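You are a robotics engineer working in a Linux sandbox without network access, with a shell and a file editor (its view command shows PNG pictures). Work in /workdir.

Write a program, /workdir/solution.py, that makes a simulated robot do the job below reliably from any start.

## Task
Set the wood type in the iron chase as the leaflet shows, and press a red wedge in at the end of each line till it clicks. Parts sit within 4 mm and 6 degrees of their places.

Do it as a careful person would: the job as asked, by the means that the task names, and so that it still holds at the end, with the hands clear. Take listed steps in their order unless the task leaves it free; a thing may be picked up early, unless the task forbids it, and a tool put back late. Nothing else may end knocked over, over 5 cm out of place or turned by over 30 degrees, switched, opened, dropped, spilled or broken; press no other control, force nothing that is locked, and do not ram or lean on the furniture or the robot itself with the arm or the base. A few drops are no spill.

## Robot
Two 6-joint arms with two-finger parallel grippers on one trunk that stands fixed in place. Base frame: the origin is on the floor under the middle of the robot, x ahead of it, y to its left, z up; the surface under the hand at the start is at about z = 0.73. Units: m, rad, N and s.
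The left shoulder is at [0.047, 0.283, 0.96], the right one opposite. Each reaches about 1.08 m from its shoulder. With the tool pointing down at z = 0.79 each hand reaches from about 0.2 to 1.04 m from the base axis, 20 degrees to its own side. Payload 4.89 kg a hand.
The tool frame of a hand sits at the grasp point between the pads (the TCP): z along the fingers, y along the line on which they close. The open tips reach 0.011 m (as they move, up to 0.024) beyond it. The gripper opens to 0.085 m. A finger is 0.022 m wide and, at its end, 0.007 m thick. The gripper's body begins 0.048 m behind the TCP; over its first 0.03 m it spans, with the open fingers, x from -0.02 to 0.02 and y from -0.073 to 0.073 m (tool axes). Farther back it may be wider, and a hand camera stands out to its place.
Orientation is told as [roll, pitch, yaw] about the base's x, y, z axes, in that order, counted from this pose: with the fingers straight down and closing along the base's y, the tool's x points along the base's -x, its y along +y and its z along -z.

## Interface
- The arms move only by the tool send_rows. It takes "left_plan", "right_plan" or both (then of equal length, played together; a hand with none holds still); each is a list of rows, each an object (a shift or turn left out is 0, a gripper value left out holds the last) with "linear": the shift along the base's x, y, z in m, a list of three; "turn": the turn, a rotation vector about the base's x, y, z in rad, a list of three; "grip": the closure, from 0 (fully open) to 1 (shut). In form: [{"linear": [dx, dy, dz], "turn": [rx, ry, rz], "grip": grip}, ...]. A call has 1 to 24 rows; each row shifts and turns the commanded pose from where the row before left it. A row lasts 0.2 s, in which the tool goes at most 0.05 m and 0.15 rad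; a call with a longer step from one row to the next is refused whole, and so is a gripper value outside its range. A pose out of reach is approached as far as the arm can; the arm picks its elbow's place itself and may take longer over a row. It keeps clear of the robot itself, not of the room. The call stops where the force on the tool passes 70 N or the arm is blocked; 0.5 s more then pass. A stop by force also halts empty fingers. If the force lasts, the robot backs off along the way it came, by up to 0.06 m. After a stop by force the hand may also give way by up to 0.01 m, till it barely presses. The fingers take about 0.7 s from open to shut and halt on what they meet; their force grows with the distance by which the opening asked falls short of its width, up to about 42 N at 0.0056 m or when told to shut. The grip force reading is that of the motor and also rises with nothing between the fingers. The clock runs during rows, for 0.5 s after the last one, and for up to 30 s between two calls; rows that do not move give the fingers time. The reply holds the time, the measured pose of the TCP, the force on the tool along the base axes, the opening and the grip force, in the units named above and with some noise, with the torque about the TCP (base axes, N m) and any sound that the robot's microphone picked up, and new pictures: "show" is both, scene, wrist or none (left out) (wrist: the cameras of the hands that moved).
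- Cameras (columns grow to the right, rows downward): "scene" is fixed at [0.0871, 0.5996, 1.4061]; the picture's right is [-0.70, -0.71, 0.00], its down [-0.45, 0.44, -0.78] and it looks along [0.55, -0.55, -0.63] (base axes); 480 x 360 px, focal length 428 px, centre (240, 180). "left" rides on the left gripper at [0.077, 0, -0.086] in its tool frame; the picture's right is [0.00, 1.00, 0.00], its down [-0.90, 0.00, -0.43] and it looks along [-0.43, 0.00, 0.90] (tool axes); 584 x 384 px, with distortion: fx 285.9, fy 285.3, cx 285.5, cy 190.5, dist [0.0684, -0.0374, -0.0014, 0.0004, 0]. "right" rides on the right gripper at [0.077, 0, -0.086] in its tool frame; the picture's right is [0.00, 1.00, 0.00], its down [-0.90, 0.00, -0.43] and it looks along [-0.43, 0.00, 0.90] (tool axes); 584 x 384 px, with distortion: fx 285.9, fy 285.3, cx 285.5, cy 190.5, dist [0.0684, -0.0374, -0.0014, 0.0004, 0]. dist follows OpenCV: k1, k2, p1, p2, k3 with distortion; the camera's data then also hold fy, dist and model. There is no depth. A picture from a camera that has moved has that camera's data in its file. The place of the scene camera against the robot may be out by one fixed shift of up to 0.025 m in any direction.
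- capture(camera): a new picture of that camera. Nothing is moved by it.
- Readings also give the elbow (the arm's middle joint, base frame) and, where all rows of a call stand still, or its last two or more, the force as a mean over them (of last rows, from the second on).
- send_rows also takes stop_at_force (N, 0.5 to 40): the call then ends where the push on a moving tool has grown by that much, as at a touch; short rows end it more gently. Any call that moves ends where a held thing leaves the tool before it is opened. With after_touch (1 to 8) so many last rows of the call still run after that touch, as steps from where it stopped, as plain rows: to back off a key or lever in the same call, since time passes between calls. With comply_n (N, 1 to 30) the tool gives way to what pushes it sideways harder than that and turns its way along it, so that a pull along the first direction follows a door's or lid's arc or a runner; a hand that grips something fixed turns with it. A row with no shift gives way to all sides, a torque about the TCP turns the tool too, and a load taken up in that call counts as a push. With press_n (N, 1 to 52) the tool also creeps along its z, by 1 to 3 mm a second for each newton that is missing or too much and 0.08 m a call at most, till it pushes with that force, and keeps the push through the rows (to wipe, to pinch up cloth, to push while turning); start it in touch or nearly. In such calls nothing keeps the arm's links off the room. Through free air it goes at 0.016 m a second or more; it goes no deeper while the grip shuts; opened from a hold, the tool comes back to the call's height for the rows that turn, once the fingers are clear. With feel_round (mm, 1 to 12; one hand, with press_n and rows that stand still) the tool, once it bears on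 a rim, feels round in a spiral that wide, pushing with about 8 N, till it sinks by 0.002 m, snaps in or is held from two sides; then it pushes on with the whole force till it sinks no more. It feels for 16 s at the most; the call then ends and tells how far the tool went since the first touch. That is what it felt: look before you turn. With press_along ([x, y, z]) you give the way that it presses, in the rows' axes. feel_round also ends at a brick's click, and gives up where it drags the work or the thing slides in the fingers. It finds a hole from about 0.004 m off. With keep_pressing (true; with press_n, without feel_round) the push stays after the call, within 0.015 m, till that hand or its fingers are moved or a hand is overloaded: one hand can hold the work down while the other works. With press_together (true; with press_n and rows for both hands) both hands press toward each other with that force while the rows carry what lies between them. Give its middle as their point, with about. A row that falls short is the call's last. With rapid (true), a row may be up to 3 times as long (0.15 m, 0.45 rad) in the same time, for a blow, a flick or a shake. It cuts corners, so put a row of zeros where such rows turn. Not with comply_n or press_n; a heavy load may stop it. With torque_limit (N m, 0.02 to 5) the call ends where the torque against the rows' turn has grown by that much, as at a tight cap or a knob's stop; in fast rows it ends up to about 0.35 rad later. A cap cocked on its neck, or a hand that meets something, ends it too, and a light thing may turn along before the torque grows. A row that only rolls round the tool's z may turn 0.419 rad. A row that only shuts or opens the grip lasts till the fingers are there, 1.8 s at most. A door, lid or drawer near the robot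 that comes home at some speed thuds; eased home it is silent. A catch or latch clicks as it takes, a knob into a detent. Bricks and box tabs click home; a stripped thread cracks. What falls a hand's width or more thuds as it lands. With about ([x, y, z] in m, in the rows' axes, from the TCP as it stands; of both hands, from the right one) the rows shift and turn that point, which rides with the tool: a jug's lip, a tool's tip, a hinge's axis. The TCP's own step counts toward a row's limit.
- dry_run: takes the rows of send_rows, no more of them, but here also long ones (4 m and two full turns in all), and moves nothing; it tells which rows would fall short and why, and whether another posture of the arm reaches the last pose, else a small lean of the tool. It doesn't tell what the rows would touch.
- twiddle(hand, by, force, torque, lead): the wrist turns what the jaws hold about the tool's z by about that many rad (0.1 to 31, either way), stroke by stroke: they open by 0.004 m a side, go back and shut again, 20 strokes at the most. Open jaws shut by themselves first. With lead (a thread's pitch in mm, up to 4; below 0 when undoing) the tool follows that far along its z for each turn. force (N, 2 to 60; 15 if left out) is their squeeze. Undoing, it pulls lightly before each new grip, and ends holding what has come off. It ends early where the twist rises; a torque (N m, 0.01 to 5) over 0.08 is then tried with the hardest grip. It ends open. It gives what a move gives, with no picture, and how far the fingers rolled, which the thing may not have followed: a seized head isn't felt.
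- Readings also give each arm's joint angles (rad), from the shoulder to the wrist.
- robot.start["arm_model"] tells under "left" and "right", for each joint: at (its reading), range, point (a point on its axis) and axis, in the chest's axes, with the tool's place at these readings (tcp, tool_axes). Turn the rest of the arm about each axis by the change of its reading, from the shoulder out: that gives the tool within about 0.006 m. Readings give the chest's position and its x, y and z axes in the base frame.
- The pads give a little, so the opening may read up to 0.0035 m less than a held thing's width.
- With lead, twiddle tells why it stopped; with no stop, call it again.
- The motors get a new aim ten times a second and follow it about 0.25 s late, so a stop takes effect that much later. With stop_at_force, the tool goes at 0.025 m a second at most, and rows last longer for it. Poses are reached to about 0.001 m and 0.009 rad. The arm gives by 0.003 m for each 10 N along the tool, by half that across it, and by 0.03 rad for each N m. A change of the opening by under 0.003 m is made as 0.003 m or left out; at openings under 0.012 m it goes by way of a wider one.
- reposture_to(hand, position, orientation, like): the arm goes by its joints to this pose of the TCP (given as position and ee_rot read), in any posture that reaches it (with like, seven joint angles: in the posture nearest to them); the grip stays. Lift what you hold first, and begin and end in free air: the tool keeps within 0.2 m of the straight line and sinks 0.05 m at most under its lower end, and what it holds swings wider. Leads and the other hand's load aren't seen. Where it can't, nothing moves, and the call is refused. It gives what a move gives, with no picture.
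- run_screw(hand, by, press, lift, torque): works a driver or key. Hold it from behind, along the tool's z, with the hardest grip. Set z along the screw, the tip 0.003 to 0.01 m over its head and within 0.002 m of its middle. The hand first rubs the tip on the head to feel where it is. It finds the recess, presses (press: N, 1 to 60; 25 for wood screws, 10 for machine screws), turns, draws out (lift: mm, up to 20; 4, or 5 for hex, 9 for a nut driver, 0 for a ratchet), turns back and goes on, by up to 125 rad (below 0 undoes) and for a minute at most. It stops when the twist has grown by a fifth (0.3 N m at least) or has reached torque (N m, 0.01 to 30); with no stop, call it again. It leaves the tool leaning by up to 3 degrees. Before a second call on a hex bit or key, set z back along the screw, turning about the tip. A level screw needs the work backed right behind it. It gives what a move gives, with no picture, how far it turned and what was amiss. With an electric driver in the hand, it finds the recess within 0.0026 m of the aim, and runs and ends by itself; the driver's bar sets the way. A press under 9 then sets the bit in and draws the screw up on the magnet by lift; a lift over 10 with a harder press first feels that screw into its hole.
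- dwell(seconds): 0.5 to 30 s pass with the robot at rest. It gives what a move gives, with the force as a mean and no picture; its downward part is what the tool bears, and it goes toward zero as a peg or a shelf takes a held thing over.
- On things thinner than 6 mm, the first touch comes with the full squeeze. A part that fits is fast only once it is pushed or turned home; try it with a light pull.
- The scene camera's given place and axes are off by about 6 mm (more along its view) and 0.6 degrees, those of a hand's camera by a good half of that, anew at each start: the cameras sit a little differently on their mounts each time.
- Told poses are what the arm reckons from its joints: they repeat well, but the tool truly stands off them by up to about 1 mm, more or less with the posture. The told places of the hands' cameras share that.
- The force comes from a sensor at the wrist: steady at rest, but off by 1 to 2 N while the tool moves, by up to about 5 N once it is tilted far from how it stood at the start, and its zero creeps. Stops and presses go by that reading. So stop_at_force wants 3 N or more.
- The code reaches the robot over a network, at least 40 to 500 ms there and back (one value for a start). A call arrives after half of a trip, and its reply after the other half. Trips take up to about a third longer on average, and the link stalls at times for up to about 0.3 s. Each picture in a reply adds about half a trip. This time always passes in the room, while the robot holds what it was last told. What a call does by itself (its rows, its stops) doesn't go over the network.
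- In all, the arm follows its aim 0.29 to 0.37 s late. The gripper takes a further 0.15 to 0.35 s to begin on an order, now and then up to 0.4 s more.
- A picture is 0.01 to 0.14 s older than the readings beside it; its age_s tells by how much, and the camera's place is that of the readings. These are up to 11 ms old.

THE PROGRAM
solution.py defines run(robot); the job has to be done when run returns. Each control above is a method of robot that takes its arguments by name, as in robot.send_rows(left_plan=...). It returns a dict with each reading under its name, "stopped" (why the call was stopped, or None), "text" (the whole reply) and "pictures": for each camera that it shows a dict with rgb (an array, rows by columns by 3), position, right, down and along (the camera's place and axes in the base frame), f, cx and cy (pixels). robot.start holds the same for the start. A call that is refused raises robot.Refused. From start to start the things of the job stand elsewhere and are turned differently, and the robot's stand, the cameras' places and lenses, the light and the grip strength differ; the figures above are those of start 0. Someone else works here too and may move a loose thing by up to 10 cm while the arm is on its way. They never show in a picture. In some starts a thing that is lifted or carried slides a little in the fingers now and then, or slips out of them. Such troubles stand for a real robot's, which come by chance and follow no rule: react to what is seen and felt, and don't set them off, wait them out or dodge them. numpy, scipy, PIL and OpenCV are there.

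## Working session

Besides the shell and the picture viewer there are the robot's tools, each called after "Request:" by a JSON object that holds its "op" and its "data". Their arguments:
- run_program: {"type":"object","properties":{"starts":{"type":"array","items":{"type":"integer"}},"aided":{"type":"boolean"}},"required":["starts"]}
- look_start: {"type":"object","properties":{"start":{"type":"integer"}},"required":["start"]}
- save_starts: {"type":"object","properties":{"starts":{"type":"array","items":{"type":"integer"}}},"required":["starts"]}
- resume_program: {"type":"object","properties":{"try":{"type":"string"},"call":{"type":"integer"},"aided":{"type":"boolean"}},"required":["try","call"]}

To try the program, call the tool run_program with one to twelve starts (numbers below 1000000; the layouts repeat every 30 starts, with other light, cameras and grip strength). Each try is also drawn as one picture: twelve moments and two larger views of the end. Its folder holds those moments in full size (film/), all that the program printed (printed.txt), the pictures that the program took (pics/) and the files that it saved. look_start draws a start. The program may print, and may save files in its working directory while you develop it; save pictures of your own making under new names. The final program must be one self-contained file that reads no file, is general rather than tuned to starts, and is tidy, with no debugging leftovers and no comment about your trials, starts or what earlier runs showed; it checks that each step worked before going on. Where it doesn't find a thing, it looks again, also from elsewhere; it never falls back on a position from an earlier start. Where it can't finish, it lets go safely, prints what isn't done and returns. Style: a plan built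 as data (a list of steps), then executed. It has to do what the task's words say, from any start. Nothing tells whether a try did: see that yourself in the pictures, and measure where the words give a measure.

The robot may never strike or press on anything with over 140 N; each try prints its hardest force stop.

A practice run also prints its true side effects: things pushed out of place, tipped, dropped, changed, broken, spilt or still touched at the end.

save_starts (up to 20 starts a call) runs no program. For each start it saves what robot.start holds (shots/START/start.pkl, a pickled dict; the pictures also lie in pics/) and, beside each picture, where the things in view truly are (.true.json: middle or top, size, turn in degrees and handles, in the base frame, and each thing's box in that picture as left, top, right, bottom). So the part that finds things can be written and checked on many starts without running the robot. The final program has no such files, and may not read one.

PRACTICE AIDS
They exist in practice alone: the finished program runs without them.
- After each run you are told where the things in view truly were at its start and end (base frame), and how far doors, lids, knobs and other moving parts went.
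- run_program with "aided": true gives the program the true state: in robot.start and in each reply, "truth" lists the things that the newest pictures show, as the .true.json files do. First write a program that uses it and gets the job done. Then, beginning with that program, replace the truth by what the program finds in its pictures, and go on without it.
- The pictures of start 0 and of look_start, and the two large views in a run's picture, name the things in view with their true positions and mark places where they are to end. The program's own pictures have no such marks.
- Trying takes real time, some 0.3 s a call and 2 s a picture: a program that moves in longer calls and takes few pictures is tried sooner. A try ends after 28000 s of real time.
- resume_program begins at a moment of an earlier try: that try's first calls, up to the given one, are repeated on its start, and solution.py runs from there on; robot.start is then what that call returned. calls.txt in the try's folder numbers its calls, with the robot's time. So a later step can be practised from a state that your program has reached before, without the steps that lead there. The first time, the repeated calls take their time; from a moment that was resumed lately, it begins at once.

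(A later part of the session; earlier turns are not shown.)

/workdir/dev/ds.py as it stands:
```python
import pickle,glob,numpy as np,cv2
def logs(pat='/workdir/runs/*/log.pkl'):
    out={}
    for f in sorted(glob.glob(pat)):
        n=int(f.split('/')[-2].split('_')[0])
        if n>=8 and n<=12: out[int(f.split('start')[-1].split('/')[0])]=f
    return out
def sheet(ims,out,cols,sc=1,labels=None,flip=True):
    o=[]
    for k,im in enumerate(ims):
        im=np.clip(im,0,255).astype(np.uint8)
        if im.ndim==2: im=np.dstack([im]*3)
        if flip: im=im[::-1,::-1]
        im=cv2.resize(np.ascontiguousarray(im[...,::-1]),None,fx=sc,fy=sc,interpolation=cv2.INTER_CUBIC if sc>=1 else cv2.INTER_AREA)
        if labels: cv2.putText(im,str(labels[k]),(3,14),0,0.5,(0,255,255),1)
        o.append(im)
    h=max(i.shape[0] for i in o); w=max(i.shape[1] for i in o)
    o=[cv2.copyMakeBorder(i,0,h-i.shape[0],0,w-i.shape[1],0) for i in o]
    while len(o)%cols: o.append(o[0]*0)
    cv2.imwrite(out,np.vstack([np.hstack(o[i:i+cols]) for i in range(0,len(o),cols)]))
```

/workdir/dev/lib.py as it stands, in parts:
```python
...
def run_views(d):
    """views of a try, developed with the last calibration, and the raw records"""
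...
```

Request:
{"op": "run_program", "data": {"starts": [6,15,18,20,21,27,2,5]}}

```text
start 6: the program ran to its end; ended at 871 s after 301 calls; force stops 0; side effects: none; picture: runs/015_start6/film.png
truly, at the start (base frame, m): letter c block middle [0.721, -0.214, 0.754], turned 84.0 degrees; letter a block middle [0.549, 0.448, 0.746], turned 102.0 degrees; letter r block middle [0.707, 0.38, 0.754], turned 165.0 degrees; letter d block middle [0.674, 0.25, 0.754], turned 107.0 degrees; letter s block middle [0.5, -0.269, 0.754], turned -76.0 degrees; letter c block middle [0.729, -0.148, 0.754], turned -87.0 degrees; letter o block middle [0.729, -0.08, 0.754], turned -91.0 degrees; letter i block middle [0.592, 0.294, 0.754], turned 133.0 degrees; letter n block middle [0.653, -0.288, 0.749], turned 22.0 degrees; letter s block middle [0.729, 0.298, 0.754], turned -94.0 degrees; letter b block middle [0.654, 0.366, 0.754], turned -89.0 degrees; letter o block middle [0.729, 0.23, 0.754], turned -93.0 degrees; letter o block middle [0.654, -0.08, 0.754], turned -88.0 degrees; letter k block middle [0.654, -0.148, 0.754], turned -92.0 degrees; letter s block middle [0.746, -0.27, 0.754], turned 69.0 degrees; red wedge middle [0.528, 0.357, 0.752], turned 61.0 degrees
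truly, at the end (base frame, m): letter c block middle [0.698, 0.011, 0.76], turned -90.0 degrees; letter a block middle [0.698, 0.039, 0.76], turned -90.0 degrees; letter r block middle [0.698, 0.068, 0.76], turned -90.0 degrees; letter d block middle [0.697, 0.095, 0.76], turned -90.0 degrees; letter s block middle [0.697, 0.119, 0.76], turned 90.0 degrees; letter c block middle [0.643, 0.016, 0.76], turned -90.0 degrees; letter o block middle [0.59, 0.067, 0.76], turned 90.0 degrees; letter i block middle [0.644, 0.065, 0.76], turned -90.0 degrees; letter n block middle [0.644, 0.087, 0.76], turned 90.0 degrees; letter s block middle [0.644, 0.114, 0.76], turned 90.0 degrees; letter b block middle [0.59, 0.01, 0.76], turned -90.0 degrees; letter o block middle [0.59, 0.037, 0.76], turned -90.0 degrees; letter o block middle [0.644, 0.043, 0.76], turned 90.0 degrees; letter k block middle [0.59, 0.096, 0.76], turned -90.0 degrees; letter s block middle [0.589, 0.121, 0.76], turned -90.0 degrees; red wedge middle [0.698, 0.14, 0.758], turned -90.0 degrees
The three lines are set and their wedges have clicked.

start 15: the program ran to its end; ended at 881 s after 321 calls; force stops 0; side effects: none; picture: runs/015_start15/film.png
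truly, at the start (base frame, m): letter c block middle [0.672, 0.034, 0.741], turned -93.0 degrees; letter a block middle [0.712, 0.365, 0.754], turned -22.0 degrees; letter r block middle [0.929, 0.466, 0.754], turned -93.0 degrees; letter d block middle [0.854, 0.33, 0.754], turned -88.0 degrees; letter s block middle [0.718, -0.102, 0.754], turned -91.0 degrees; letter c block middle [0.929, -0.048, 0.754], turned -87.0 degrees; letter o block middle [0.949, 0.037, 0.754], turned -171.0 degrees; letter i block middle [0.721, 0.43, 0.754], turned 136.0 degrees; letter n block middle [0.784, -0.172, 0.754], turned -144.0 degrees; letter s block middle [0.929, 0.398, 0.754], turned -94.0 degrees; letter b block middle [0.828, 0.49, 0.754], turned 135.0 degrees; letter o block middle [0.929, 0.33, 0.754], turned -93.0 degrees; letter o block middle [0.859, 0.004, 0.754], turned 37.0 degrees; letter k block middle [0.854, -0.048, 0.754], turned -92.0 degrees; letter s block middle [0.886, -0.126, 0.754], turned -178.0 degrees; red wedge middle [0.772, 0.419, 0.752], turned 105.0 degrees
truly, at the end (base frame, m): letter c block middle [0.844, 0.116, 0.76], turned -90.0 degrees; letter a block middle [0.898, 0.139, 0.76], turned -90.0 degrees; letter r block middle [0.898, 0.168, 0.76], turned -90.0 degrees; letter d block middle [0.898, 0.195, 0.76], turned -90.0 degrees; letter s block middle [0.898, 0.219, 0.76], turned -90.0 degrees; letter c block middle [0.898, 0.111, 0.76], turned -90.0 degrees; letter o block middle [0.79, 0.167, 0.76], turned 90.0 degrees; letter i block middle [0.844, 0.164, 0.76], turned 90.0 degrees; letter n block middle [0.844, 0.187, 0.76], turned -90.0 degrees; letter s block middle [0.844, 0.213, 0.76], turned 90.0 degrees; letter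 b block middle [0.79, 0.11, 0.76], turned -90.0 degrees; letter o block middle [0.844, 0.142, 0.76], turned -90.0 degrees; letter o block middle [0.79, 0.137, 0.76], turned 90.0 degrees; letter k block middle [0.79, 0.196, 0.76], turned -90.0 degrees; letter s block middle [0.79, 0.221, 0.76], turned -90.0 degrees; red wedge middle [0.844, 0.235, 0.758], turned -90.0 degrees
set the C of CARDS: the C is not where it was
The three lines are set and their wedges have clicked.

start 18: the program ran to its end; ended at 992 s after 318 calls; force stops 0; side effects: none; picture: runs/015_start18/film.png
truly, at the start (base frame, m): letter c block middle [0.574, -0.255, 0.754], turned -174.0 degrees; letter a block middle [0.65, 0.398, 0.742], turned -2.0 degrees; letter r block middle [0.779, 0.286, 0.754], turned 102.0 degrees; letter d block middle [0.704, 0.18, 0.754], turned -88.0 degrees; letter s block middle [0.732, -0.353, 0.74], turned 20.0 degrees; letter c block middle [0.756, -0.199, 0.754], turned -25.0 degrees; letter o block middle [0.808, -0.13, 0.754], turned 74.0 degrees; letter i block middle [0.575, 0.271, 0.754], turned -67.0 degrees; letter n block middle [0.554, -0.323, 0.754], turned 100.0 degrees; letter s block middle [0.805, 0.226, 0.754], turned 89.0 degrees; letter b block middle [0.704, 0.316, 0.754], turned -89.0 degrees; letter o block middle [0.779, 0.18, 0.754], turned -93.0 degrees; letter o block middle [0.704, -0.13, 0.754], turned -88.0 degrees; letter k block middle [0.704, -0.198, 0.754], turned -92.0 degrees; letter s block middle [0.655, -0.299, 0.754], turned -123.0 degrees; red wedge middle [0.601, 0.346, 0.752], turned 171.0 degrees
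truly, at the end (base frame, m): letter c block middle [0.748, -0.038, 0.76], turned -90.0 degrees; letter a block middle [0.748, -0.011, 0.76], turned -90.0 degrees; letter r block middle [0.748, 0.019, 0.76], turned -90.0 degrees; letter d block middle [0.748, 0.045, 0.76], turned -90.0 degrees; letter s block middle [0.64, 0.071, 0.76], turned 90.0 degrees; letter c block middle [0.694, -0.033, 0.76], turned -90.0 degrees; letter o block middle [0.64, 0.017, 0.76], turned 90.0 degrees; letter i block middle [0.694, 0.015, 0.76], turned -90.0 degrees; letter n block middle [0.694, 0.038, 0.76], turned 90.0 degrees; letter s block middle [0.694, 0.064, 0.76], turned 90.0 degrees; letter b block middle [0.64, -0.04, 0.76], turned -90.0 degrees; letter o block middle [0.64, -0.013, 0.76], turned -90.0 degrees; letter o block middle [0.694, -0.007, 0.76], turned -90.0 degrees; letter k block middle [0.64, 0.046, 0.76], turned -90.0 degrees; letter s block middle [0.748, 0.069, 0.76], turned -90.0 degrees; red wedge middle [0.748, 0.09, 0.758], turned -90.0 degrees
The three lines are set and their wedges have clicked.

start 20: the program ran to its end; ended at 968 s after 327 calls; force stops 0; side effects: none; picture: runs/015_start20/film.png
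truly, at the start (base frame, m): letter c block middle [0.801, -0.068, 0.754], turned 154.0 degrees; letter a block middle [0.743, 0.481, 0.754], turned 59.0 degrees; letter r block middle [0.879, 0.543, 0.754], turned -91.0 degrees; letter d block middle [0.804, 0.38, 0.754], turned -88.0 degrees; letter s block middle [0.676, 0.079, 0.754], turned -7.0 degrees; letter c block middle [0.902, 0.004, 0.754], turned 12.0 degrees; letter o block middle [0.879, 0.07, 0.754], turned -91.0 degrees; letter i block middle [0.614, 0.407, 0.742], turned 165.0 degrees; letter n block middle [0.834, -0.158, 0.746], turned -86.0 degrees; letter s block middle [0.879, 0.448, 0.754], turned -94.0 degrees; letter b block middle [0.798, 0.539, 0.754], turned 114.0 degrees; letter o block middle [0.89, 0.37, 0.754], turned -34.0 degrees; letter o block middle [0.804, 0.07, 0.754], turned -88.0 degrees; letter k block middle [0.849, 0.006, 0.754], turned 71.0 degrees; letter s block middle [0.738, 0.061, 0.754], turned 141.0 degrees; red wedge middle [0.723, 0.591, 0.74], turned 104.0 degrees
truly, at the end (base frame, m): letter c block middle [0.848, 0.161, 0.76], turned -90.0 degrees; letter a block middle [0.848, 0.189, 0.76], turned -90.0 degrees; letter r block middle [0.848, 0.218, 0.76], turned -90.0 degrees; letter d block middle [0.848, 0.244, 0.76], turned -90.0 degrees; letter s block middle [0.848, 0.269, 0.76], turned -90.0 degrees; letter c block middle [0.794, 0.166, 0.76], turned -90.0 degrees; letter o block middle [0.74, 0.217, 0.76], turned -90.0 degrees; letter i block middle [0.794, 0.214, 0.76], turned 90.0 degrees; letter n block middle [0.794, 0.237, 0.76], turned 90.0 degrees; letter s block middle [0.74, 0.271, 0.76], turned 90.0 degrees; letter b block middle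 [0.74, 0.16, 0.76], turned -90.0 degrees; letter o block middle [0.794, 0.192, 0.76], turned -90.0 degrees; letter o block middle [0.74, 0.187, 0.76], turned -90.0 degrees; letter k block middle [0.74, 0.246, 0.76], turned -90.0 degrees; letter s block middle [0.794, 0.264, 0.76], turned 90.0 degrees; red wedge middle [0.74, 0.292, 0.758], turned -89.0 degrees
set the C of CARDS: the C is not between the fingers as it should be
set the S of COINS: the left arm was stopped on its way: stopped in row 5 (left hand): the held thing left the tool; the commanded pose is now the measured one
The three lines are set and their wedges have clicked.

start 21: the program ran to its end; ended at 1178 s after 346 calls; force stops 0; side effects: none; picture: runs/015_start21/film.png
truly, at the start (base frame, m): letter c block middle [0.779, -0.069, 0.754], turned -87.0 degrees; letter a block middle [0.679, 0.448, 0.754], turned -89.0 degrees; letter r block middle [0.822, 0.538, 0.754], turned 119.0 degrees; letter d block middle [0.731, 0.387, 0.754], turned 10.0 degrees; letter s block middle [0.652, 0.027, 0.754], turned -2.0 degrees; letter c block middle [0.829, 0.002, 0.754], turned -87.0 degrees; letter o block middle [0.808, 0.063, 0.754], turned 47.0 degrees; letter i block middle [0.586, 0.376, 0.749], turned -122.0 degrees; letter n block middle [0.751, -0.148, 0.746], turned 17.0 degrees; letter s block middle [0.829, 0.483, 0.754], turned 30.0 degrees; letter b block middle [0.755, 0.498, 0.754], turned -74.0 degrees; letter o block middle [0.844, 0.4, 0.754], turned -96.0 degrees; letter o block middle [0.752, 0.05, 0.754], turned 94.0 degrees; letter k block middle [0.741, -0.007, 0.754], turned -69.0 degrees; letter s block middle [0.809, -0.136, 0.749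], turned 179.0 degrees; red wedge middle [0.644, 0.552, 0.752], turned 51.0 degrees
truly, at the end (base frame, m): letter c block middle [0.798, 0.161, 0.76], turned -90.0 degrees; letter a block middle [0.798, 0.189, 0.76], turned -90.0 degrees; letter r block middle [0.798, 0.218, 0.76], turned -90.0 degrees; letter d block middle [0.798, 0.244, 0.76], turned -90.0 degrees; letter s block middle [0.798, 0.268, 0.76], turned -90.0 degrees; letter c block middle [0.744, 0.166, 0.76], turned -90.0 degrees; letter o block middle [0.69, 0.187, 0.76], turned 90.0 degrees; letter i block middle [0.744, 0.214, 0.76], turned -90.0 degrees; letter n block middle [0.744, 0.237, 0.76], turned 90.0 degrees; letter s block middle [0.744, 0.263, 0.76], turned -90.0 degrees; letter b block middle [0.69, 0.16, 0.76], turned -90.0 degrees; letter o block middle [0.69, 0.217, 0.76], turned 90.0 degrees; letter o block middle [0.744, 0.192, 0.76], turned -90.0 degrees; letter k block middle [0.69, 0.246, 0.76], turned -90.0 degrees; letter s block middle [0.69, 0.271, 0.76], turned 90.0 degrees; red wedge middle [0.798, 0.29, 0.758], turned -90.0 degrees
set the O of COINS: the O is not where it was
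The three lines are set and their wedges have clicked.

start 27: the program ran to its end; ended at 895 s after 291 calls; force stops 0; side effects: none; picture: runs/015_start27/film.png
truly, at the start (base frame, m): letter c block middle [0.688, 0.095, 0.749], turned 67.0 degrees; letter a block middle [0.681, 0.406, 0.748], turned -57.0 degrees; letter r block middle [0.93, 0.526, 0.754], turned 122.0 degrees; letter d block middle [0.851, 0.405, 0.754], turned 84.0 degrees; letter s block middle [0.804, -0.012, 0.754], turned -7.0 degrees; letter c block middle [0.954, -0.005, 0.754], turned -99.0 degrees; letter o block middle [0.917, 0.068, 0.754], turned -80.0 degrees; letter i block middle [0.722, 0.465, 0.754], turned -68.0 degrees; letter n block middle [0.922, -0.088, 0.754], turned -155.0 degrees; letter s block middle [0.795, 0.39, 0.754], turned -38.0 degrees; letter b block middle [0.854, 0.516, 0.754], turned -89.0 degrees; letter o block middle [0.939, 0.38, 0.754], turned -90.0 degrees; letter o block middle [0.833, 0.079, 0.754], turned -163.0 degrees; letter k block middle [0.854, 0.002, 0.754], turned -92.0 degrees; letter s block middle [0.737, -0.115, 0.754], turned 146.0 degrees; red wedge middle [0.785, 0.542, 0.752], turned -116.0 degrees
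truly, at the end (base frame, m): letter c block middle [0.898, 0.161, 0.76], turned -90.0 degrees; letter a block middle [0.898, 0.189, 0.76], turned -90.0 degrees; letter r block middle [0.898, 0.218, 0.76], turned -90.0 degrees; letter d block middle [0.898, 0.244, 0.76], turned -90.0 degrees; letter s block middle [0.845, 0.263, 0.76], turned -90.0 degrees; letter c block middle [0.844, 0.166, 0.76], turned -90.0 degrees; letter o block middle [0.79, 0.217, 0.76], turned -90.0 degrees; letter i block middle [0.844, 0.214, 0.76], turned -90.0 degrees; letter n block middle [0.844, 0.237, 0.76], turned -90.0 degrees; letter s block middle [0.898, 0.268, 0.76], turned -90.0 degrees; letter b block middle [0.79, 0.16, 0.76], turned -90.0 degrees; letter o block middle [0.79, 0.187, 0.76], turned 90.0 degrees; letter o block middle [0.844, 0.192, 0.76], turned -90.0 degrees; letter k block middle [0.79, 0.246, 0.76], turned -90.0 degrees; letter s block middle [0.79, 0.271, 0.76], turned 90.0 degrees; red wedge middle [0.898, 0.29, 0.758], turned 91.0 degrees
The three lines are set and their wedges have clicked.

start 2: the program ran to its end; ended at 906 s after 281 calls; force stops 0; side effects: none; picture: runs/015_start2/film.png
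truly, at the start (base frame, m): letter c block middle [0.666, -0.139, 0.754], turned 87.0 degrees; letter a block middle [0.603, 0.245, 0.742], turned -114.0 degrees; letter r block middle [0.862, 0.387, 0.754], turned 179.0 degrees; letter d block middle [0.83, 0.251, 0.754], turned 4.0 degrees; letter s block middle [0.911, -0.258, 0.754], turned -100.0 degrees; letter c block middle [0.861, -0.152, 0.754], turned -110.0 degrees; letter o block middle [0.879, -0.061, 0.754], turned 149.0 degrees; letter i block middle [0.637, 0.292, 0.749], turned 106.0 degrees; letter n block middle [0.679, -0.285, 0.75], turned 142.0 degrees; letter s block middle [0.89, 0.31, 0.754], turned -159.0 degrees; letter b block middle [0.804, 0.366, 0.754], turned -89.0 degrees; letter o block middle [0.887, 0.246, 0.754], turned -52.0 degrees; letter o block middle [0.819, -0.063, 0.754], turned 88.0 degrees; letter k block middle [0.804, -0.148, 0.754], turned -92.0 degrees; letter s block middle [0.816, -0.256, 0.754], turned 110.0 degrees; red wedge middle [0.707, 0.356, 0.752], turned 12.0 degrees
truly, at the end (base frame, m): letter c block middle [0.848, 0.011, 0.76], turned -90.0 degrees; letter a block middle [0.848, 0.039, 0.76], turned -90.0 degrees; letter r block middle [0.848, 0.068, 0.76], turned -90.0 degrees; letter d block middle [0.848, 0.094, 0.76], turned -90.0 degrees; letter s block middle [0.74, 0.121, 0.76], turned 90.0 degrees; letter c block middle [0.794, 0.016, 0.76], turned -90.0 degrees; letter o block middle [0.74, 0.037, 0.76], turned 90.0 degrees; letter i block middle [0.794, 0.064, 0.76], turned -90.0 degrees; letter n block middle [0.794, 0.087, 0.76], turned -90.0 degrees; letter s block middle [0.848, 0.118, 0.76], turned -90.0 degrees; letter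 b block middle [0.74, 0.01, 0.76], turned -90.0 degrees; letter o block middle [0.794, 0.042, 0.76], turned 90.0 degrees; letter o block middle [0.74, 0.067, 0.76], turned -90.0 degrees; letter k block middle [0.74, 0.096, 0.76], turned -90.0 degrees; letter s block middle [0.794, 0.113, 0.76], turned 90.0 degrees; red wedge middle [0.848, 0.14, 0.758], turned 90.0 degrees
The three lines are set and their wedges have clicked.

start 5: the program ran to its end; ended at 781 s after 269 calls; force stops 0; side effects: none; picture: runs/015_start5/film.png
truly, at the start (base frame, m): letter c block middle [0.629, -0.048, 0.754], turned -94.0 degrees; letter a block middle [0.56, 0.473, 0.754], turned -164.0 degrees; letter r block middle [0.779, 0.466, 0.754], turned -93.0 degrees; letter d block middle [0.704, 0.33, 0.754], turned -88.0 degrees; letter s block middle [0.606, -0.156, 0.754], turned -120.0 degrees; letter c block middle [0.779, -0.048, 0.754], turned -87.0 degrees; letter o block middle [0.795, 0.04, 0.754], turned -10.0 degrees; letter i block middle [0.654, 0.558, 0.742], turned 146.0 degrees; letter n block middle [0.54, -0.122, 0.751], turned 60.0 degrees; letter s block middle [0.779, 0.398, 0.754], turned -94.0 degrees; letter b block middle [0.696, 0.444, 0.754], turned -144.0 degrees; letter o block middle [0.779, 0.33, 0.754], turned -93.0 degrees; letter o block middle [0.704, 0.02, 0.754], turned -88.0 degrees; letter k block middle [0.704, -0.048, 0.754], turned -92.0 degrees; letter s block middle [0.644, 0.034, 0.754], turned 52.0 degrees; red wedge middle [0.629, 0.466, 0.752], turned -90.0 degrees
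truly, at the end (base frame, m): letter c block middle [0.748, 0.111, 0.76], turned -90.0 degrees; letter a block middle [0.748, 0.139, 0.76], turned -90.0 degrees; letter r block middle [0.748, 0.168, 0.76], turned -90.0 degrees; letter d block middle [0.748, 0.195, 0.76], turned -90.0 degrees; letter s block middle [0.694, 0.214, 0.76], turned -90.0 degrees; letter c block middle [0.694, 0.116, 0.76], turned -90.0 degrees; letter o block middle [0.694, 0.143, 0.76], turned 90.0 degrees; letter i block middle [0.694, 0.165, 0.76], turned 90.0 degrees; letter n block middle [0.694, 0.187, 0.76], turned -90.0 degrees; letter s block middle [0.64, 0.221, 0.76], turned 90.0 degrees; letter b block middle [0.64, 0.11, 0.76], turned -90.0 degrees; letter o block middle [0.64, 0.137, 0.76], turned 90.0 degrees; letter o block middle [0.64, 0.167, 0.76], turned -90.0 degrees; letter k block middle [0.64, 0.196, 0.76], turned -90.0 degrees; letter s block middle [0.748, 0.219, 0.76], turned 90.0 degrees; red wedge middle [0.748, 0.24, 0.758], turned 90.0 degrees
set the S of CARDS: the S is not where it was
The three lines are set and their wedges have clicked.
```

```bash
cd /workdir/dev; python3 sum.py 015 | cut -c1-200
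```

```text
===== 015_start15
 62.0 #19 stock v17 19 - [] + [.'R1:0.08@[930, 465, 754]y-93', ..............'I57:0.23@[679, 39, 733]y-29', ..] strays []
 163.2 #34  inspect v29 [679. 39. 733.] C C90:0.25@[671, 34, 741]y-49
 163.2 #34 PLAN the C of CARDS right C0:0.08@[929, -49, 753]y-87 w22/32 yaw3 lean12 clear7.3 -> [779. -4. 753.] yaw90 lean12 up[0. 0. 1.] 0.6s
 207.8 #47  confirm v32 C misfit 0.91 crisp 0.00 area 1134 shift [0.7 0.9 0. ] turn [0. 0. 2.1]
 207.8 #47 MISHAP the C is not where it was
 223.5 #50 stock v35 19 - [.] + [.] strays []
 223.5 #50 PLAN the C of CARDS left C0:0.15@[808, 47, 753]y4 w22/32 yaw-86 lean0 clear9.5 -> [779. 17. 753.] yaw-90 lean0 up[0. 0. 1.] 0.5s
 247.6 #59   . l s4} want [ 0.5  0. -19.8] miss [-0.7 0.1 11.7] z774.7 F [ 0.3 -0.3 0. ] gap22.2 STOP
 299.7 #83 PLAN the R of CARDS left R1:0.08@[930, 465, 754]y-93 w38/48 yaw87 lean1 clear6.0 0.1s
 384.9 #119 PLAN the C of COINS left C90:0.25@[671, 34, 741]y-49 w38/48 yaw20 lean45 clear4.6 -> [649. 37. 741.] yaw30 lean45 up[0. 0. 1.] 0.1s
 390.3 #120  confirm v53 C misfit 0.12 crisp 0.62 area 1053 shift [2.4 0.9 0. ] turn [ 0. -0.  2.1]
 406.3 #127   . l s4} want [ 0.3  0.1 -20.1] miss [ 0.3 -0. 11.6] z757.5 F [ 0.8 -1.2 2.9] gap37.8 STOP
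 427.3 #133 stock v57 19 - [] + [.] strays []
 508.6 #167 PLAN the N of COINS right N0:0.11@[784, -172, 754]y-143 w38/48 yaw-143 lean0 clear10.0 -> [ 749. -146. 753.] yaw0 lean0 up[0. 0. 1.] 0.4s
 648.7 #225 PLAN the O of BOOKS left O0:0.08@[949, 37, 753]y9 w38/48 yaw9 lean16 clear6.0 0.1s
 676.1 #236 PLAN the K of BOOKS left K0:0.10@[854, -49, 753]y-92 w38/48 yaw88 lean9 clear10.0 0.1s
 698.6 #245   . l s5} want [ 0.5  0.2 -11.5] miss [-0.2 -0.1 7.5] z790.8 F [ 0.6 -0.1 -0.2] gap37.8 STOP
 705.5 #249 PLAN the S of BOOKS right S0:0.09@[886, -127, 753]y-178 w38/48 yaw2 lean0 clear9.5 -> [819. -34. 753.] yaw-120 lean0 up[0. 0. 1.] 0.6s
 730.6 #258   . r s4} want [ -0.2  0.1 -19.3] miss [ 0.  0.2 11.3] z773.8 F [ 0.1 -0.1 1.1] gap37.8 STOP
 828.2 #300   . l {'press_n': 20} want [0 0 0] miss [ 0.5 -0.1 -0.6] z792.6 F [-4.9 1.3 19.5] gap0.0 
 831.1 #302 PLAN the wedge of BOOKS left w0:0.02@[801, -104, 752]y-133 w38/48 yaw47 lean9 clear10.0 0.1s
 853.6 #311   . l s5} want [ 0.4  0.3 -11.1] miss [0.4 0.8 0.9] z784.8 F [-0.3 2.4 0.2] gap37.8 STOP
 881.0 #321 cpu 58 views 103
===== 015_start18
 68.3 #19 stock v17 19 - [] + [.............'B1:0.06@[705, 316, 754]y-88', .'E90:0.08@[733, -354, 739]y90', ...] strays []
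 180.8 #35  inspect v29 [ 733. -354. 739.] S S90:0.12@[733, -354, 740]y13
 217.8 #46 PLAN the A of CARDS left A0:0.13@[651, 398, 741]y-1 w33/43 yaw89 lean0 clear9.5 -> [500. 345. 741.] yaw90 lean0 up[0. 0. 1.] 0.5s
 245.2 #55   . l s4} want [ 0.2  0.3 -19.6] miss [-0.1 -0.2 12.4] z763.1 F [ 0.5 -0.3 1.3] gap32.8 STOP
 498.3 #150 PLAN the S of COINS left S0:0.05@[806, 226, 753]y-90 w21/27 yaw-0 lean0 clear4.7 -> [790. 253. 753.] yaw90 lean0 up[0. 0. 1.] 0.5s
 526.0 #159   . l s4} want [ 0.2  0. -20. ] miss [ 0.2 0.2 11.9] z774.7 F [ 0.5 -0.8 1.5] gap20.7 STOP
 559.8 #172 PLAN the B of BOOKS left B1:0.06@[705, 316, 754]y-88 w38/48 yaw-88 lean1 clear10.0 0.1s
 619.0 #195 PLAN the O of BOOKS right O0:0.03@[809, -131, 753]y-106 w30/40 yaw-16 lean0 clear4.5 -> [ 790. -133. 753.] yaw90 lean0 up[0. 0. 1.] 0.6s
 712.5 #229 PLAN the S of BOOKS right S90:0.12@[733, -354, 740]y13 w38/48 yaw-88 lean0 clear10.0 -> [ 730. -295. 752.] yaw60 lean0 up[-1. -0. -0.] 0.7s
 763.8 #244 stock v82 19 - [] + ['I0:0.54@[744, -294, 741]y59'] strays [array([ 716., -297., 741.])]
 763.8 #244  inspect v82 [ 744. -294. 741.] S S90:0.12@[731, -295, 752]y124
 763.8 #244  inspect v82 [ 716. -297. 741.] S S180:0.08@[738, -298, 741]y61
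 763.8 #244 PLAN the S of BOOKS right S90:0.12@[731, -295, 752]y124 w38/48 yaw60 lean45 clear4.1 -> [ 730. -295. 753.] yaw30 lean45 up[0. 0. 1.] 0.2s
 819.7 #258 stock v87 19 - [] + [.] strays [array([ 716., -297., 741.])]
 887.5 #282   . l s5} want [ -0.7 -0.3 -19.6] miss [-0.2 -0.1 1.5] z793.2 F [0.1 0. 0.8] gap0.0 STOP
 991.3 #318 cpu 67 views 102
===== 015_start2
 69.6 #19 stock v17 19 - [] + [.......'C0:0.24@[861, -153, 754]y-110', .......'S1:0.08@[816, -257, 754]y-70', 'N29:0.16@[679, -286, 750]y144', 'I26:0.04@[637, 292, 751]y-73', .] strays []
 225.1 #43  inspect v35 [637. 292. 751.] N None
 225.1 #43  inspect v35 [637. 292. 751.] I I27:0.06@[637, 292, 749]y107
 225.1 #43  inspect v35 [ 679. -286. 750.] N N25:0.13@[679, -285, 750]y-38
 225.1 #43  inspect v35 [ 679. -286. 750.] I I22:0.30@[672, -279, 754]y-38
 336.6 #78 PLAN the D of CARDS left D0:0.08@[831, 250, 754]y3 w38/44 yaw3 lean0 clear2.1 0.1s
 465.6 #124 PLAN the I of COINS left I27:0.06@[637, 292, 749]y107 w38/48 yaw-72 lean27 clear4.3 0.0s
 502.9 #137 PLAN the N of COINS right N25:0.13@[679, -285, 750]y-38 w38/48 yaw-42 lean20 clear3.1 0.1s
 537.9 #149 PLAN the S of COINS right S1:0.08@[816, -257, 754]y-70 w38/48 yaw-70 lean8 clear10.0 0.1s
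 570.8 #161  seen_in v65 S misfit 0.35 crisp 0.00 area 1045 shift [0.6 0. 0. ] turn [0. 0. 0.2]
 700.4 #207   . r s5} want [ -0.3  0.2 -11.7] miss [0.2 0.2 8.1] z790.9 F [-0.1 0.9 -1.6] gap38.1 STOP
 708.9 #211 PLAN the S of BOOKS right S0:0.13@[911, -259, 754]y82 w21/31 yaw-8 lean0 clear4.3 -> [ 889. -246. 754.] yaw-90 lean0 up[0. 0. 1.] 0.6s
 797.2 #243  seen_in v85 wedge misfit 0.01 crisp 0.00 area 669 shift [-2.3 0.6 0. ] turn [0. 0. 0.1]
 896.3 #279  seen_in v93 wedge misfit 0.01 crisp 0.00 area 1384 shift [-2.4 0.9 0. ] turn [ 0. 0. -0.]
 905.3 #281 cpu 61 views 94
===== 015_start20
 65.3 #19 stock v17 19 - [] + ['O1:0.04@[880, 70, 753]y-91', ..'O1:0.05@[891, 370, 753]y-34', 'R1:0.05@[880, 543, 754]y-91', 'I20:0.52@[836, -157, 740]y-80', ....'S1:0.04@[677, 79, 753]y-7', ....'A1:0
 168.8 #34  inspect v29 [724. 591. 739.] w w91:0.02@[724, 590, 741]y-70
 168.8 #34  inspect v29 [ 836. -157. 740.] N N90:0.33@[834, -158, 745]y-159
 192.8 #40   . l {} want [ 0. 0. 35.] miss [-0.3 0. -0.3] z811.1 F [-0.2 -0.3 -1.1] gap0.0 STOP
 192.8 #40 MISHAP the C is not between the fingers as it should be
 215.2 #46 stock v33 20 - [] + [..] strays []
 270.6 #62 PLAN the A of CARDS left A1:0.04@[744, 481, 753]y60 w38/48 yaw60 lean1 clear9.9 0.1s
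 298.2 #73 PLAN the R of CARDS left R1:0.05@[880, 543, 754]y-91 w38/48 yaw89 lean1 clear6.2 0.1s
 356.1 #97 PLAN the S of CARDS left S1:0.04@[677, 79, 753]y-7 w38/48 yaw-7 lean1 clear10.0 0.1s
 382.8 #108 PLAN the C of COINS left C0:0.08@[903, 4, 753]y12 w38/48 yaw12 lean9 clear10.0 0.1s
 410.2 #119 PLAN the O of COINS left O1:0.05@[891, 370, 753]y-34 w38/48 yaw-34 lean1 clear6.6 0.1s
 462.4 #141 PLAN the N of COINS right N90:0.33@[834, -158, 745]y-159 w38/48 yaw-79 lean0 clear10.0 -> [829. -95. 757.] yaw90 lean0 up[-1. -0. -0.] 0.6s
 513.1 #157 stock v65 19 - [.] + ['I9:0.65@[830, -92, 746]y90'] strays []
 513.1 #157  inspect v65 [830. -92. 746.] N N90:0.17@[829, -95, 757]y71
 513.1 #157 PLAN the N of COINS left N90:0.17@[829, -95, 757]y71 w38/48 yaw92 lean45 clear8.2 -> [809. -55. 753.] yaw0 lean45 up[0. 0. 1.] 0.2s
 546.8 #167   . l s4} want [ 0.1  0.5 -19.5] miss [-0.1 -0.6 12.6] z770.4 F [ 0.1 -2.7 -0.3] gap38.1 STOP
 567.6 #173 stock v70 19 - [] + [.] strays []
 610.0 #190   . l {} want [ 64.5 278.8  3.5] miss [ -49.3 -213.9  -2.9] z810.6 F [ 0.1 -0.5 -0.2] gap25.5 STOP
 610.0 #190 TRAVEL left from [729.5 -10.2 810. ] -37.01310221334572 [-0.1 -0.  0. ] to [794. 268.6 813.5] 89.96087471133376 [0. 0. 0.] got [744.7 54.7 810.6] -7.162115678894426 [-0.3 -0.  0. ] q [ 18.
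 610.0 #190 MISHAP the left arm was stopped on its way: STOP
 628.9 #195 stock v77 19 - [] + [.] strays []
 716.5 #230 PLAN the O of BOOKS left O1:0.04@[880, 70, 753]y-91 w38/48 yaw89 lean1 clear6.1 0.1s
 838.1 #279   . l s5} want [ 0.6  0.3 -20.3] miss [ 0.8 -0.3 1.3] z792.9 F [-0.8 0.1 1.8] gap0.0 STOP
 875.6 #295 PLAN the wedge of BOOKS left w91:0.02@[724, 590, 741]y-70 w38/48 yaw104 lean1 clear5.3 -> [720. 545. 750.] yaw-120 lean0 up[-1. -0. -0.] 0.8s
 917.5 #309 stock v106 19 - [] + [.] strays []
 967.5 #327 cpu 68 views 112
===== 015_start21
 71.7 #19 stock v17 19 - [] + [..'C1:0.07@[829, 1, 754]y-87', .....'I19:0.50@[753, -146, 747]y-106', 'w90:0.03@[636, -149, 739]y89', ......'S33:0.09@[809, -136, 750]y180', .'I27:0.10@[586, 376, 748]y-
 221.4 #42  inspect v35 [ 636. -149. 739.] w w90:0.02@[636, -149, 739]y44
 221.4 #42  inspect v35 [ 809. -136. 750.] I I33:0.32@[806, -135, 749]y-179
 221.4 #42  inspect v35 [ 809. -136. 750.] S S32:0.15@[809, -136, 750]y180
 221.4 #42  inspect v35 [ 809. -136. 750.] N None
 221.4 #42  inspect v35 [586. 376. 748.] I I26:0.08@[586, 376, 749]y-122
 221.4 #42  inspect v35 [586. 376. 748.] S S42:0.32@[587, 375, 748]y69
 221.4 #42  inspect v35 [586. 376. 748.] N None
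 221.4 #42  inspect v35 [ 753. -146. 747.] I I96:0.32@[753, -146, 745]y167
 221.4 #42  inspect v35 [ 753. -146. 747.] S S93:0.23@[751, -147, 746]y-17
 221.4 #42  inspect v35 [ 753. -146. 747.] N N90:0.15@[751, -148, 746]y-21
 402.7 #98 PLAN the C of COINS left C1:0.07@[829, 1, 754]y-87 w38/48 yaw-87 lean1 clear6.6 0.1s
 437.6 #110  confirm v54 O misfit 0.92 crisp 0.00 area 1415 shift [1.1 1.4 0. ] turn [ 0. -0. 3.]
 437.6 #110 MISHAP the O is not where it was
 457.2 #114 stock v57 19 - [.] + [.] strays [array([743., 166., 782.]), array([798., 161., 782.])]
 496.4 #127 PLAN the I of COINS left I26:0.08@[586, 376, 749]y-122 w38/48 yaw55 lean26 clear6.1 0.0s
 524.8 #138 PLAN the N of COINS right N90:0.15@[751, -148, 746]y-21 w38/48 yaw-106 lean0 clear8.0 -> [739. -95. 758.] yaw60 lean0 up[1. 0. 0.] 0.8s
 556.4 #148   . r s4} want [ -0.2  0.2 -20.5] miss [ 0. -0.2 12.4] z785.3 F [-0.8 -0.1 1. ] gap38.0 STOP
 579.0 #154 stock v68 19 - [] + ['I11:0.57@[739, -95, 750]y64'] strays [array([743., 166., 782.]), array([798., 161., 782.])]
 579.0 #154  inspect v68 [739. -95. 750.] N N90:0.11@[739, -96, 758]y-75
 579.0 #154 PLAN the N of COINS left N90:0.11@[739, -96, 758]y-75 w38/48 yaw-120 lean45 clear8.2 -> [739. -95. 753.] yaw60 lean45 up[0. 0. 1.] 0.2s
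 596.1 #157  confirm v69 N misfit 0.16 crisp 0.59 area 1435 shift [-0.1 -0.7 0. ] turn [-0. -0.  4.5]
 618.1 #165   . l s4} want [ 0.7  0.3 -19.5] miss [ 0.2 0.3 13.3] z771.2 F [ 3.6 -1.8 -0.9] gap38.0 STOP
 642.4 #171 stock v73 19 - [] + [.] strays [array([743., 166., 782.]), array([798., 161., 782.])]
 775.2 #217 PLAN the O of BOOKS left O0:0.05@[844, 400, 753]y-96 w38/44 yaw84 lean9 clear1.8 0.1s
 841.9 #241 PLAN the S of BOOKS right S32:0.15@[809, -136, 750]y180 w21/31 yaw-91 lean20 clear5.4 -> [759. -95. 753.] yaw90 lean12 up[0. 0. 1.] 0.5s
 873.6 #251   . r s4} want [ -0.3  0.1 -19.6] miss [ 0.4 0.2 13.4] z776.7 F [-0.2 -0.1 0. ] gap21.2 STOP
 897.8 #257 stock v96 19 - [] + [.] strays [array([743., 166., 782.]), array([798., 161., 782.])]
 971.0 #282   . l {'press_n': 20} want [0 0 0] miss [ 0.5 -0.2 -0.3] z792.6 F [-4.7 0.9 19.1] gap0.0 
 999.5 #292   . l s5} want [ -0.2  0.6 -10.1] miss [0.4 0.5 1.5] z784.8 F [ 0.5 -0.4 -0.3] gap38.0 STOP
1013.0 #298 PLAN the wedge of BOOKS right w90:0.02@[636, -149, 739]y44 w38/48 yaw-107 lean12 clear4.1 -> [639. -95. 751.] yaw0 lean12 up[-1. -0. -0.] 0.5s
1042.8 #307   . r s4} want [ 0.6  0.3 -19.6] miss [-0.2 -0. 11.8] z771.7 F [-0.1 0.2 0.8] gap38.0 STOP
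1063.1 #312 stock v110 19 - [] + ['w90:0.03@[638, -96, 751]y175'] strays [array([743., 166., 782.]), array([798., 161., 782.])]
1063.1 #312  inspect v110 [638. -96. 751.] w w90:0.03@[638, -96, 751]y174
1063.1 #312 PLAN the wedge of BOOKS right w90:0.03@[638, -96, 751]y174 w38/48 yaw0 lean45 clear4.1 -> [639. -95. 752.] yaw-120 lean45 up[0. 0. 1.] 0.2s
1114.8 #327 stock v115 19 - [] + [.] strays [array([743., 166., 782.]), array([798., 161., 782.])]
1158.0 #340   . l s5} want [ 0.1  0. -19.7] miss [ 0.2 -0.2 1. ] z792.8 F [ 0. -1.1 0. ] gap0.0 STOP
1177.4 #346 cpu 89 views 121
===== 015_start27
 70.0 #19 stock v17 19 - [] + ['O1:0.04@[939, 379, 753]y90', .'O1:0.03@[917, 68, 754]y100', ...........'C25:0.06@[687, 95, 749]y67', ...'A18:0.28@[681, 408, 746]y-54'] strays []
 197.7 #38  inspect v32 [785. 541. 751.] w w1:0.03@[784, 541, 752]y64
 197.7 #38  inspect v32 [687. 95. 749.] A None
 197.7 #38  inspect v32 [687. 95. 749.] C C26:0.05@[687, 95, 749]y67
 197.7 #38  inspect v32 [681. 408. 746.] A A18:0.13@[680, 405, 748]y-57
 197.7 #38  inspect v32 [681. 408. 746.] C C32:0.47@[682, 405, 747]y-63
 197.7 #38 PLAN the C of CARDS left C26:0.05@[687, 95, 749]y67 w38/48 yaw65 lean26 clear4.5 0.1s
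 245.2 #50 PLAN the A of CARDS left A18:0.13@[680, 405, 748]y-57 w38/48 yaw-56 lean18 clear8.8 0.1s
 304.3 #72 PLAN the D of CARDS left D0:0.10@[851, 405, 753]y85 w38/48 yaw85 lean12 clear4.0 -> [869. 382. 753.] yaw0 lean12 up[0. 0. 1.] 0.4s
 384.1 #104 PLAN the C of COINS right C0:0.04@[954, -5, 753]y-98 w22/32 yaw-8 lean24 clear7.0 -> [759. 57. 753.] yaw90 lean24 up[0. 0. 1.] 0.4s
 511.0 #150 PLAN the N of COINS right N0:0.07@[922, -88, 753]y-155 w38/48 yaw25 lean12 clear7.3 -> [809. 67. 753.] yaw-60 lean12 up[0. 0. 1.] 0.5s
 635.6 #195 PLAN the O of BOOKS left O1:0.04@[939, 379, 753]y90 w38/48 yaw-90 lean1 clear4.6 0.1s
 667.1 #207 PLAN the O of BOOKS left O1:0.03@[917, 68, 754]y100 w38/48 yaw-80 lean8 clear10.0 0.1s
 761.8 #242 PLAN the wedge of CARDS left w1:0.03@[784, 541, 752]y64 w38/48 yaw64 lean1 clear10.0 0.1s
 790.2 #252   . l s5} want [ 0.4  0.3 -10.7] miss [0.5 0.9 1.2] z784.1 F [-0.8 1.7 -0.9] gap38.0 STOP
 886.6 #289  seen_in v94 wedge misfit 0.00 crisp 0.00 area 1004 shift [-2.3 0.6 0. ] turn [0. 0. 0.1]
 895.3 #291 cpu 62 views 95
===== 015_start5
 62.9 #19 stock v17 19 - [] + [................'S0:0.21@[606, -157, 753]y-120', 'N29:0.14@[540, -122, 751]y-118', .] strays []
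 185.1 #38  inspect v32 [ 540. -122. 751.] N N26:0.06@[540, -122, 751]y59
 310.8 #85  confirm v45 S misfit 0.86 crisp 0.00 area 1095 shift [-1.7 1.7 0. ] turn [-0. -0. 10.1]
 310.8 #85 MISHAP the S is not where it was
 328.8 #89 stock v48 19 - [.] + [.] strays []
 445.7 #135 PLAN the N of COINS right N26:0.06@[540, -122, 751]y59 w38/48 yaw56 lean26 clear6.4 0.1s
 478.9 #148 PLAN the S of COINS right S1:0.09@[607, -156, 754]y-120 w38/48 yaw60 lean1 clear10.0 0.1s
 781.1 #269 cpu 55 views 93
===== 015_start6
 61.0 #19 stock v17 19 - [] + [.......'I31:0.46@[550, 446, 745]y103', .'C1:0.14@[721, -214, 754]y84', ....'w41:0.01@[490, -157, 750]y-70', ...'C23:0.21@[649, -283, 753]y-54'] strays []
 183.4 #38  inspect v32 [ 490. -157. 750.] w w42:0.01@[490, -156, 750]y-70
 183.4 #38  inspect v32 [ 649. -283. 753.] N N23:0.08@[653, -288, 750]y22
 183.4 #38  inspect v32 [ 649. -283. 753.] A A27:0.30@[657, -286, 750]y10
 183.4 #38  inspect v32 [550. 446. 745.] N N90:0.17@[548, 448, 746]y-160
 183.4 #38  inspect v32 [550. 446. 745.] A A90:0.09@[548, 447, 746]y7
 183.4 #38 PLAN the C of CARDS right C1:0.14@[721, -214, 754]y84 w38/48 yaw84 lean1 clear10.0 0.1s
 232.8 #51 PLAN the A of CARDS left A90:0.09@[548, 447, 746]y7 w38/48 yaw102 lean0 clear8.5 -> [449. 394. 746.] yaw-90 lean0 up[1. 0. 0.] 0.5s
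 277.8 #66 stock v40 19 - [] + ['E90:0.30@[448, 394, 739]y91'] strays []
 277.8 #66  inspect v40 [448. 394. 739.] A A90:0.10@[449, 394, 746]y-3
 277.8 #66 PLAN the A of CARDS left A90:0.10@[449, 394, 746]y-3 w38/48 yaw90 lean35 clear4.5 -> [449. 344. 741.] yaw-120 lean55 up[0. 0. 1.] 0.2s
 307.2 #75   . l s4} want [ -0.1  0. -19.7] miss [ 0.4 -0. 13.6] z757.3 F [0.2 0.3 1.9] gap37.9 STOP
 323.9 #80 stock v45 19 - [] + [.] strays []
 529.6 #164 PLAN the N of COINS right N23:0.08@[653, -288, 750]y22 w38/48 yaw26 lean21 clear4.6 0.1s
 708.6 #237 PLAN the S of BOOKS right S0:0.14@[746, -270, 753]y-111 w38/44 yaw-111 lean9 clear3.8 0.1s
 776.9 #263   . l s5} want [ -0.1  0. -19.8] miss [0.4 0.3 1.5] z793.5 F [ 0.3 -0.6 1. ] gap0.0 STOP
 778.6 #264   . l {'press_n': 20} want [0 0 0] miss [ 0.5 -0.1 -0.4] z793.1 F [-4.2 1. 19.2] gap0.0 
 817.2 #281 PLAN the wedge of BOOKS right w42:0.01@[490, -156, 750]y-70 w38/44 yaw-63 lean42 clear3.9 0.1s
 849.2 #294   . r s5} want [ -0.4 -0.4 -19.9] miss [0.3 0.3 1.8] z793.8 F [-0.4 0.5 1.3] gap0.0 STOP
 870.6 #301 cpu 67 views 99
```

View /workdir/runs/015_start20/film.png

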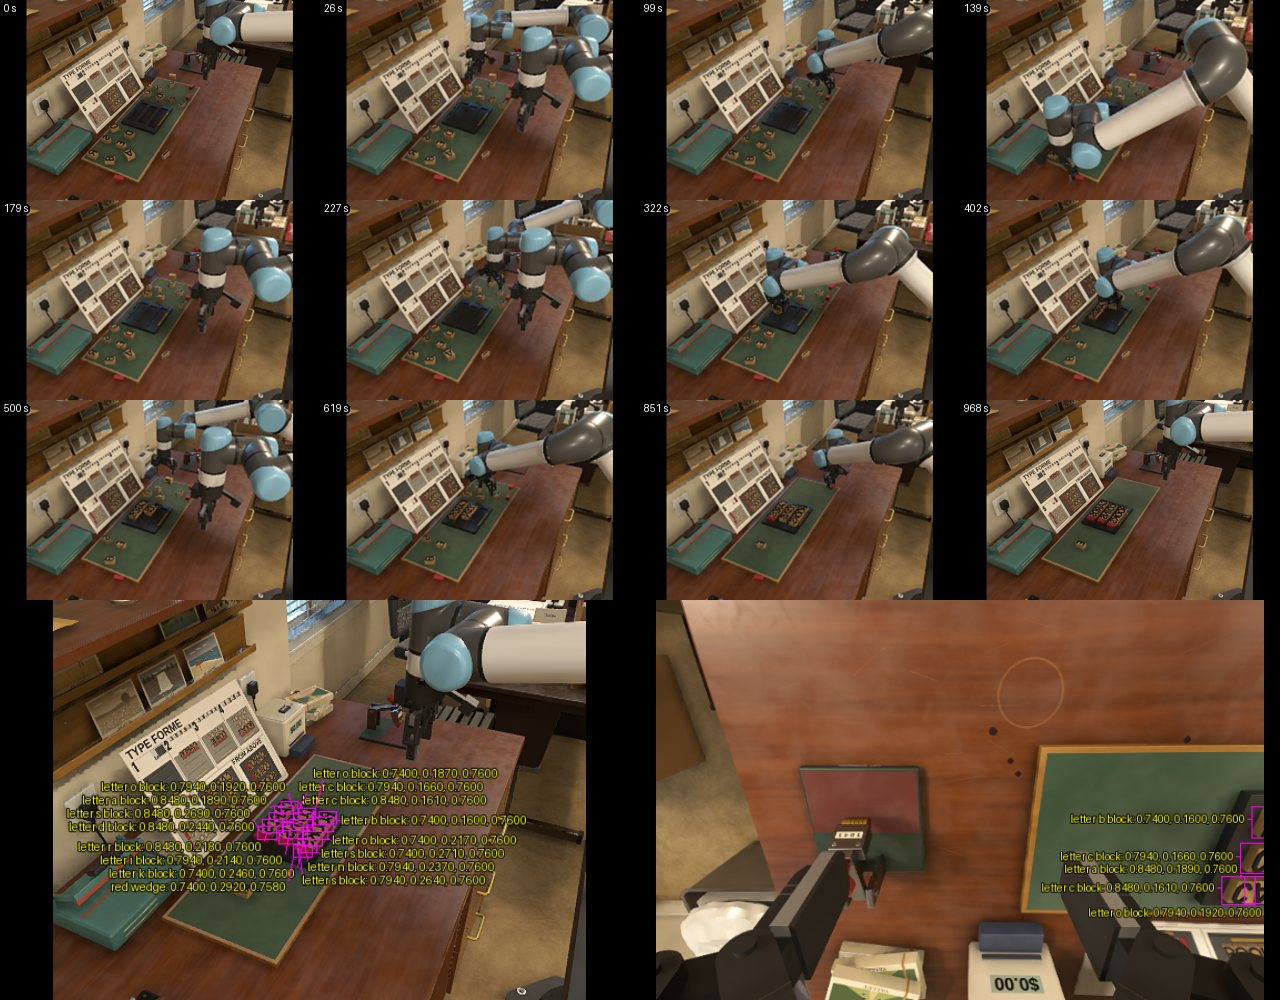

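```bash
cd /workdir/dev; grep -n 'stock v33\|stock v65' ../runs/015_start20/dev.txt | cut -c1-400; grep 'stock v17' ../runs/015_start20/dev.txt | cut -c1-900;  python3 - <<'EOF'
from lib import *
V,E=run_views('015_start20')
ims=[V[i].rgb.astype(np.uint8)[...,::-1] for i in (31,32,33)]
import json
V2,E2=run_views('015_start5')
best=[i for i in range(len(E2)) if E2[i]['tag'].startswith('look/find')]
cv2.imwrite('/tmp/a.png',np.vstack([np.hstack(ims[:2]),np.hstack([ims[2],V2[best[0]].rgb.astype(np.uint8)[...,::-1]])]))
EOF
ls ../runs/00[3-8]*/pics | head -30; ls /workdir/*.png /tmp/*.png | head -50
```

```text
16: 215.2 #46 stock v33 20 - [] + ['S0:0.15@[728, -9, 753]y-37', 'C0:0.13@[804, -69, 753]y152'] strays []
122: 513.1 #157 stock v65 19 - ['S0:0.07@[739, 61, 753]y140'] + ['I9:0.65@[830, -92, 746]y90'] strays []
  65.3 #19 stock v17 19 - [] + ['O1:0.04@[880, 70, 753]y-91', 'O0:0.08@[805, 70, 753]y-88', 'K0:0.04@[850, 6, 753]y72', 'O1:0.05@[891, 370, 753]y-34', 'R1:0.05@[880, 543, 754]y-91', 'I20:0.52@[836, -157, 740]y-80', 'S0:0.06@[880, 448, 753]y86', 'D0:0.07@[805, 380, 753]y-88', 'w0:0.03@[724, 591, 739]y-74', 'S0:0.07@[739, 61, 753]y140', 'S1:0.04@[677, 79, 753]y-7', 'w0:0.02@[689, -96, 751]y-10', 'B0:0.07@[799, 539, 753]y114', 'w0:0.02@[672, 2, 751]y-0', 'C0:0.08@[801, -68, 753]y154', 'A1:0.04@[744, 481, 753]y60', 'E0:0.04@[805, 448, 753]y-91', 'I0:0.04@[615, 407, 741]y-14', 'C0:0.08@[903, 4, 753]y12'] strays []
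../runs/003_start10/pics:
000_left.json
000_left.png
000_right.json
000_right.png
000_scene.json
000_scene.png

../runs/004_start0/pics:
000_left.json
000_left.png
000_right.json
000_right.png
000_scene.json
000_scene.png
002_left.json
002_left.png
004_left.json
004_left.png
007_left.json
007_left.png
009_left.json
009_left.png
011_left.json
011_left.png
014_left.json
014_left.png
016_left.json
016_left.png
018_left.json
/tmp/a.pngls: cannot access '/workdir/*.png': No such file or directory
```

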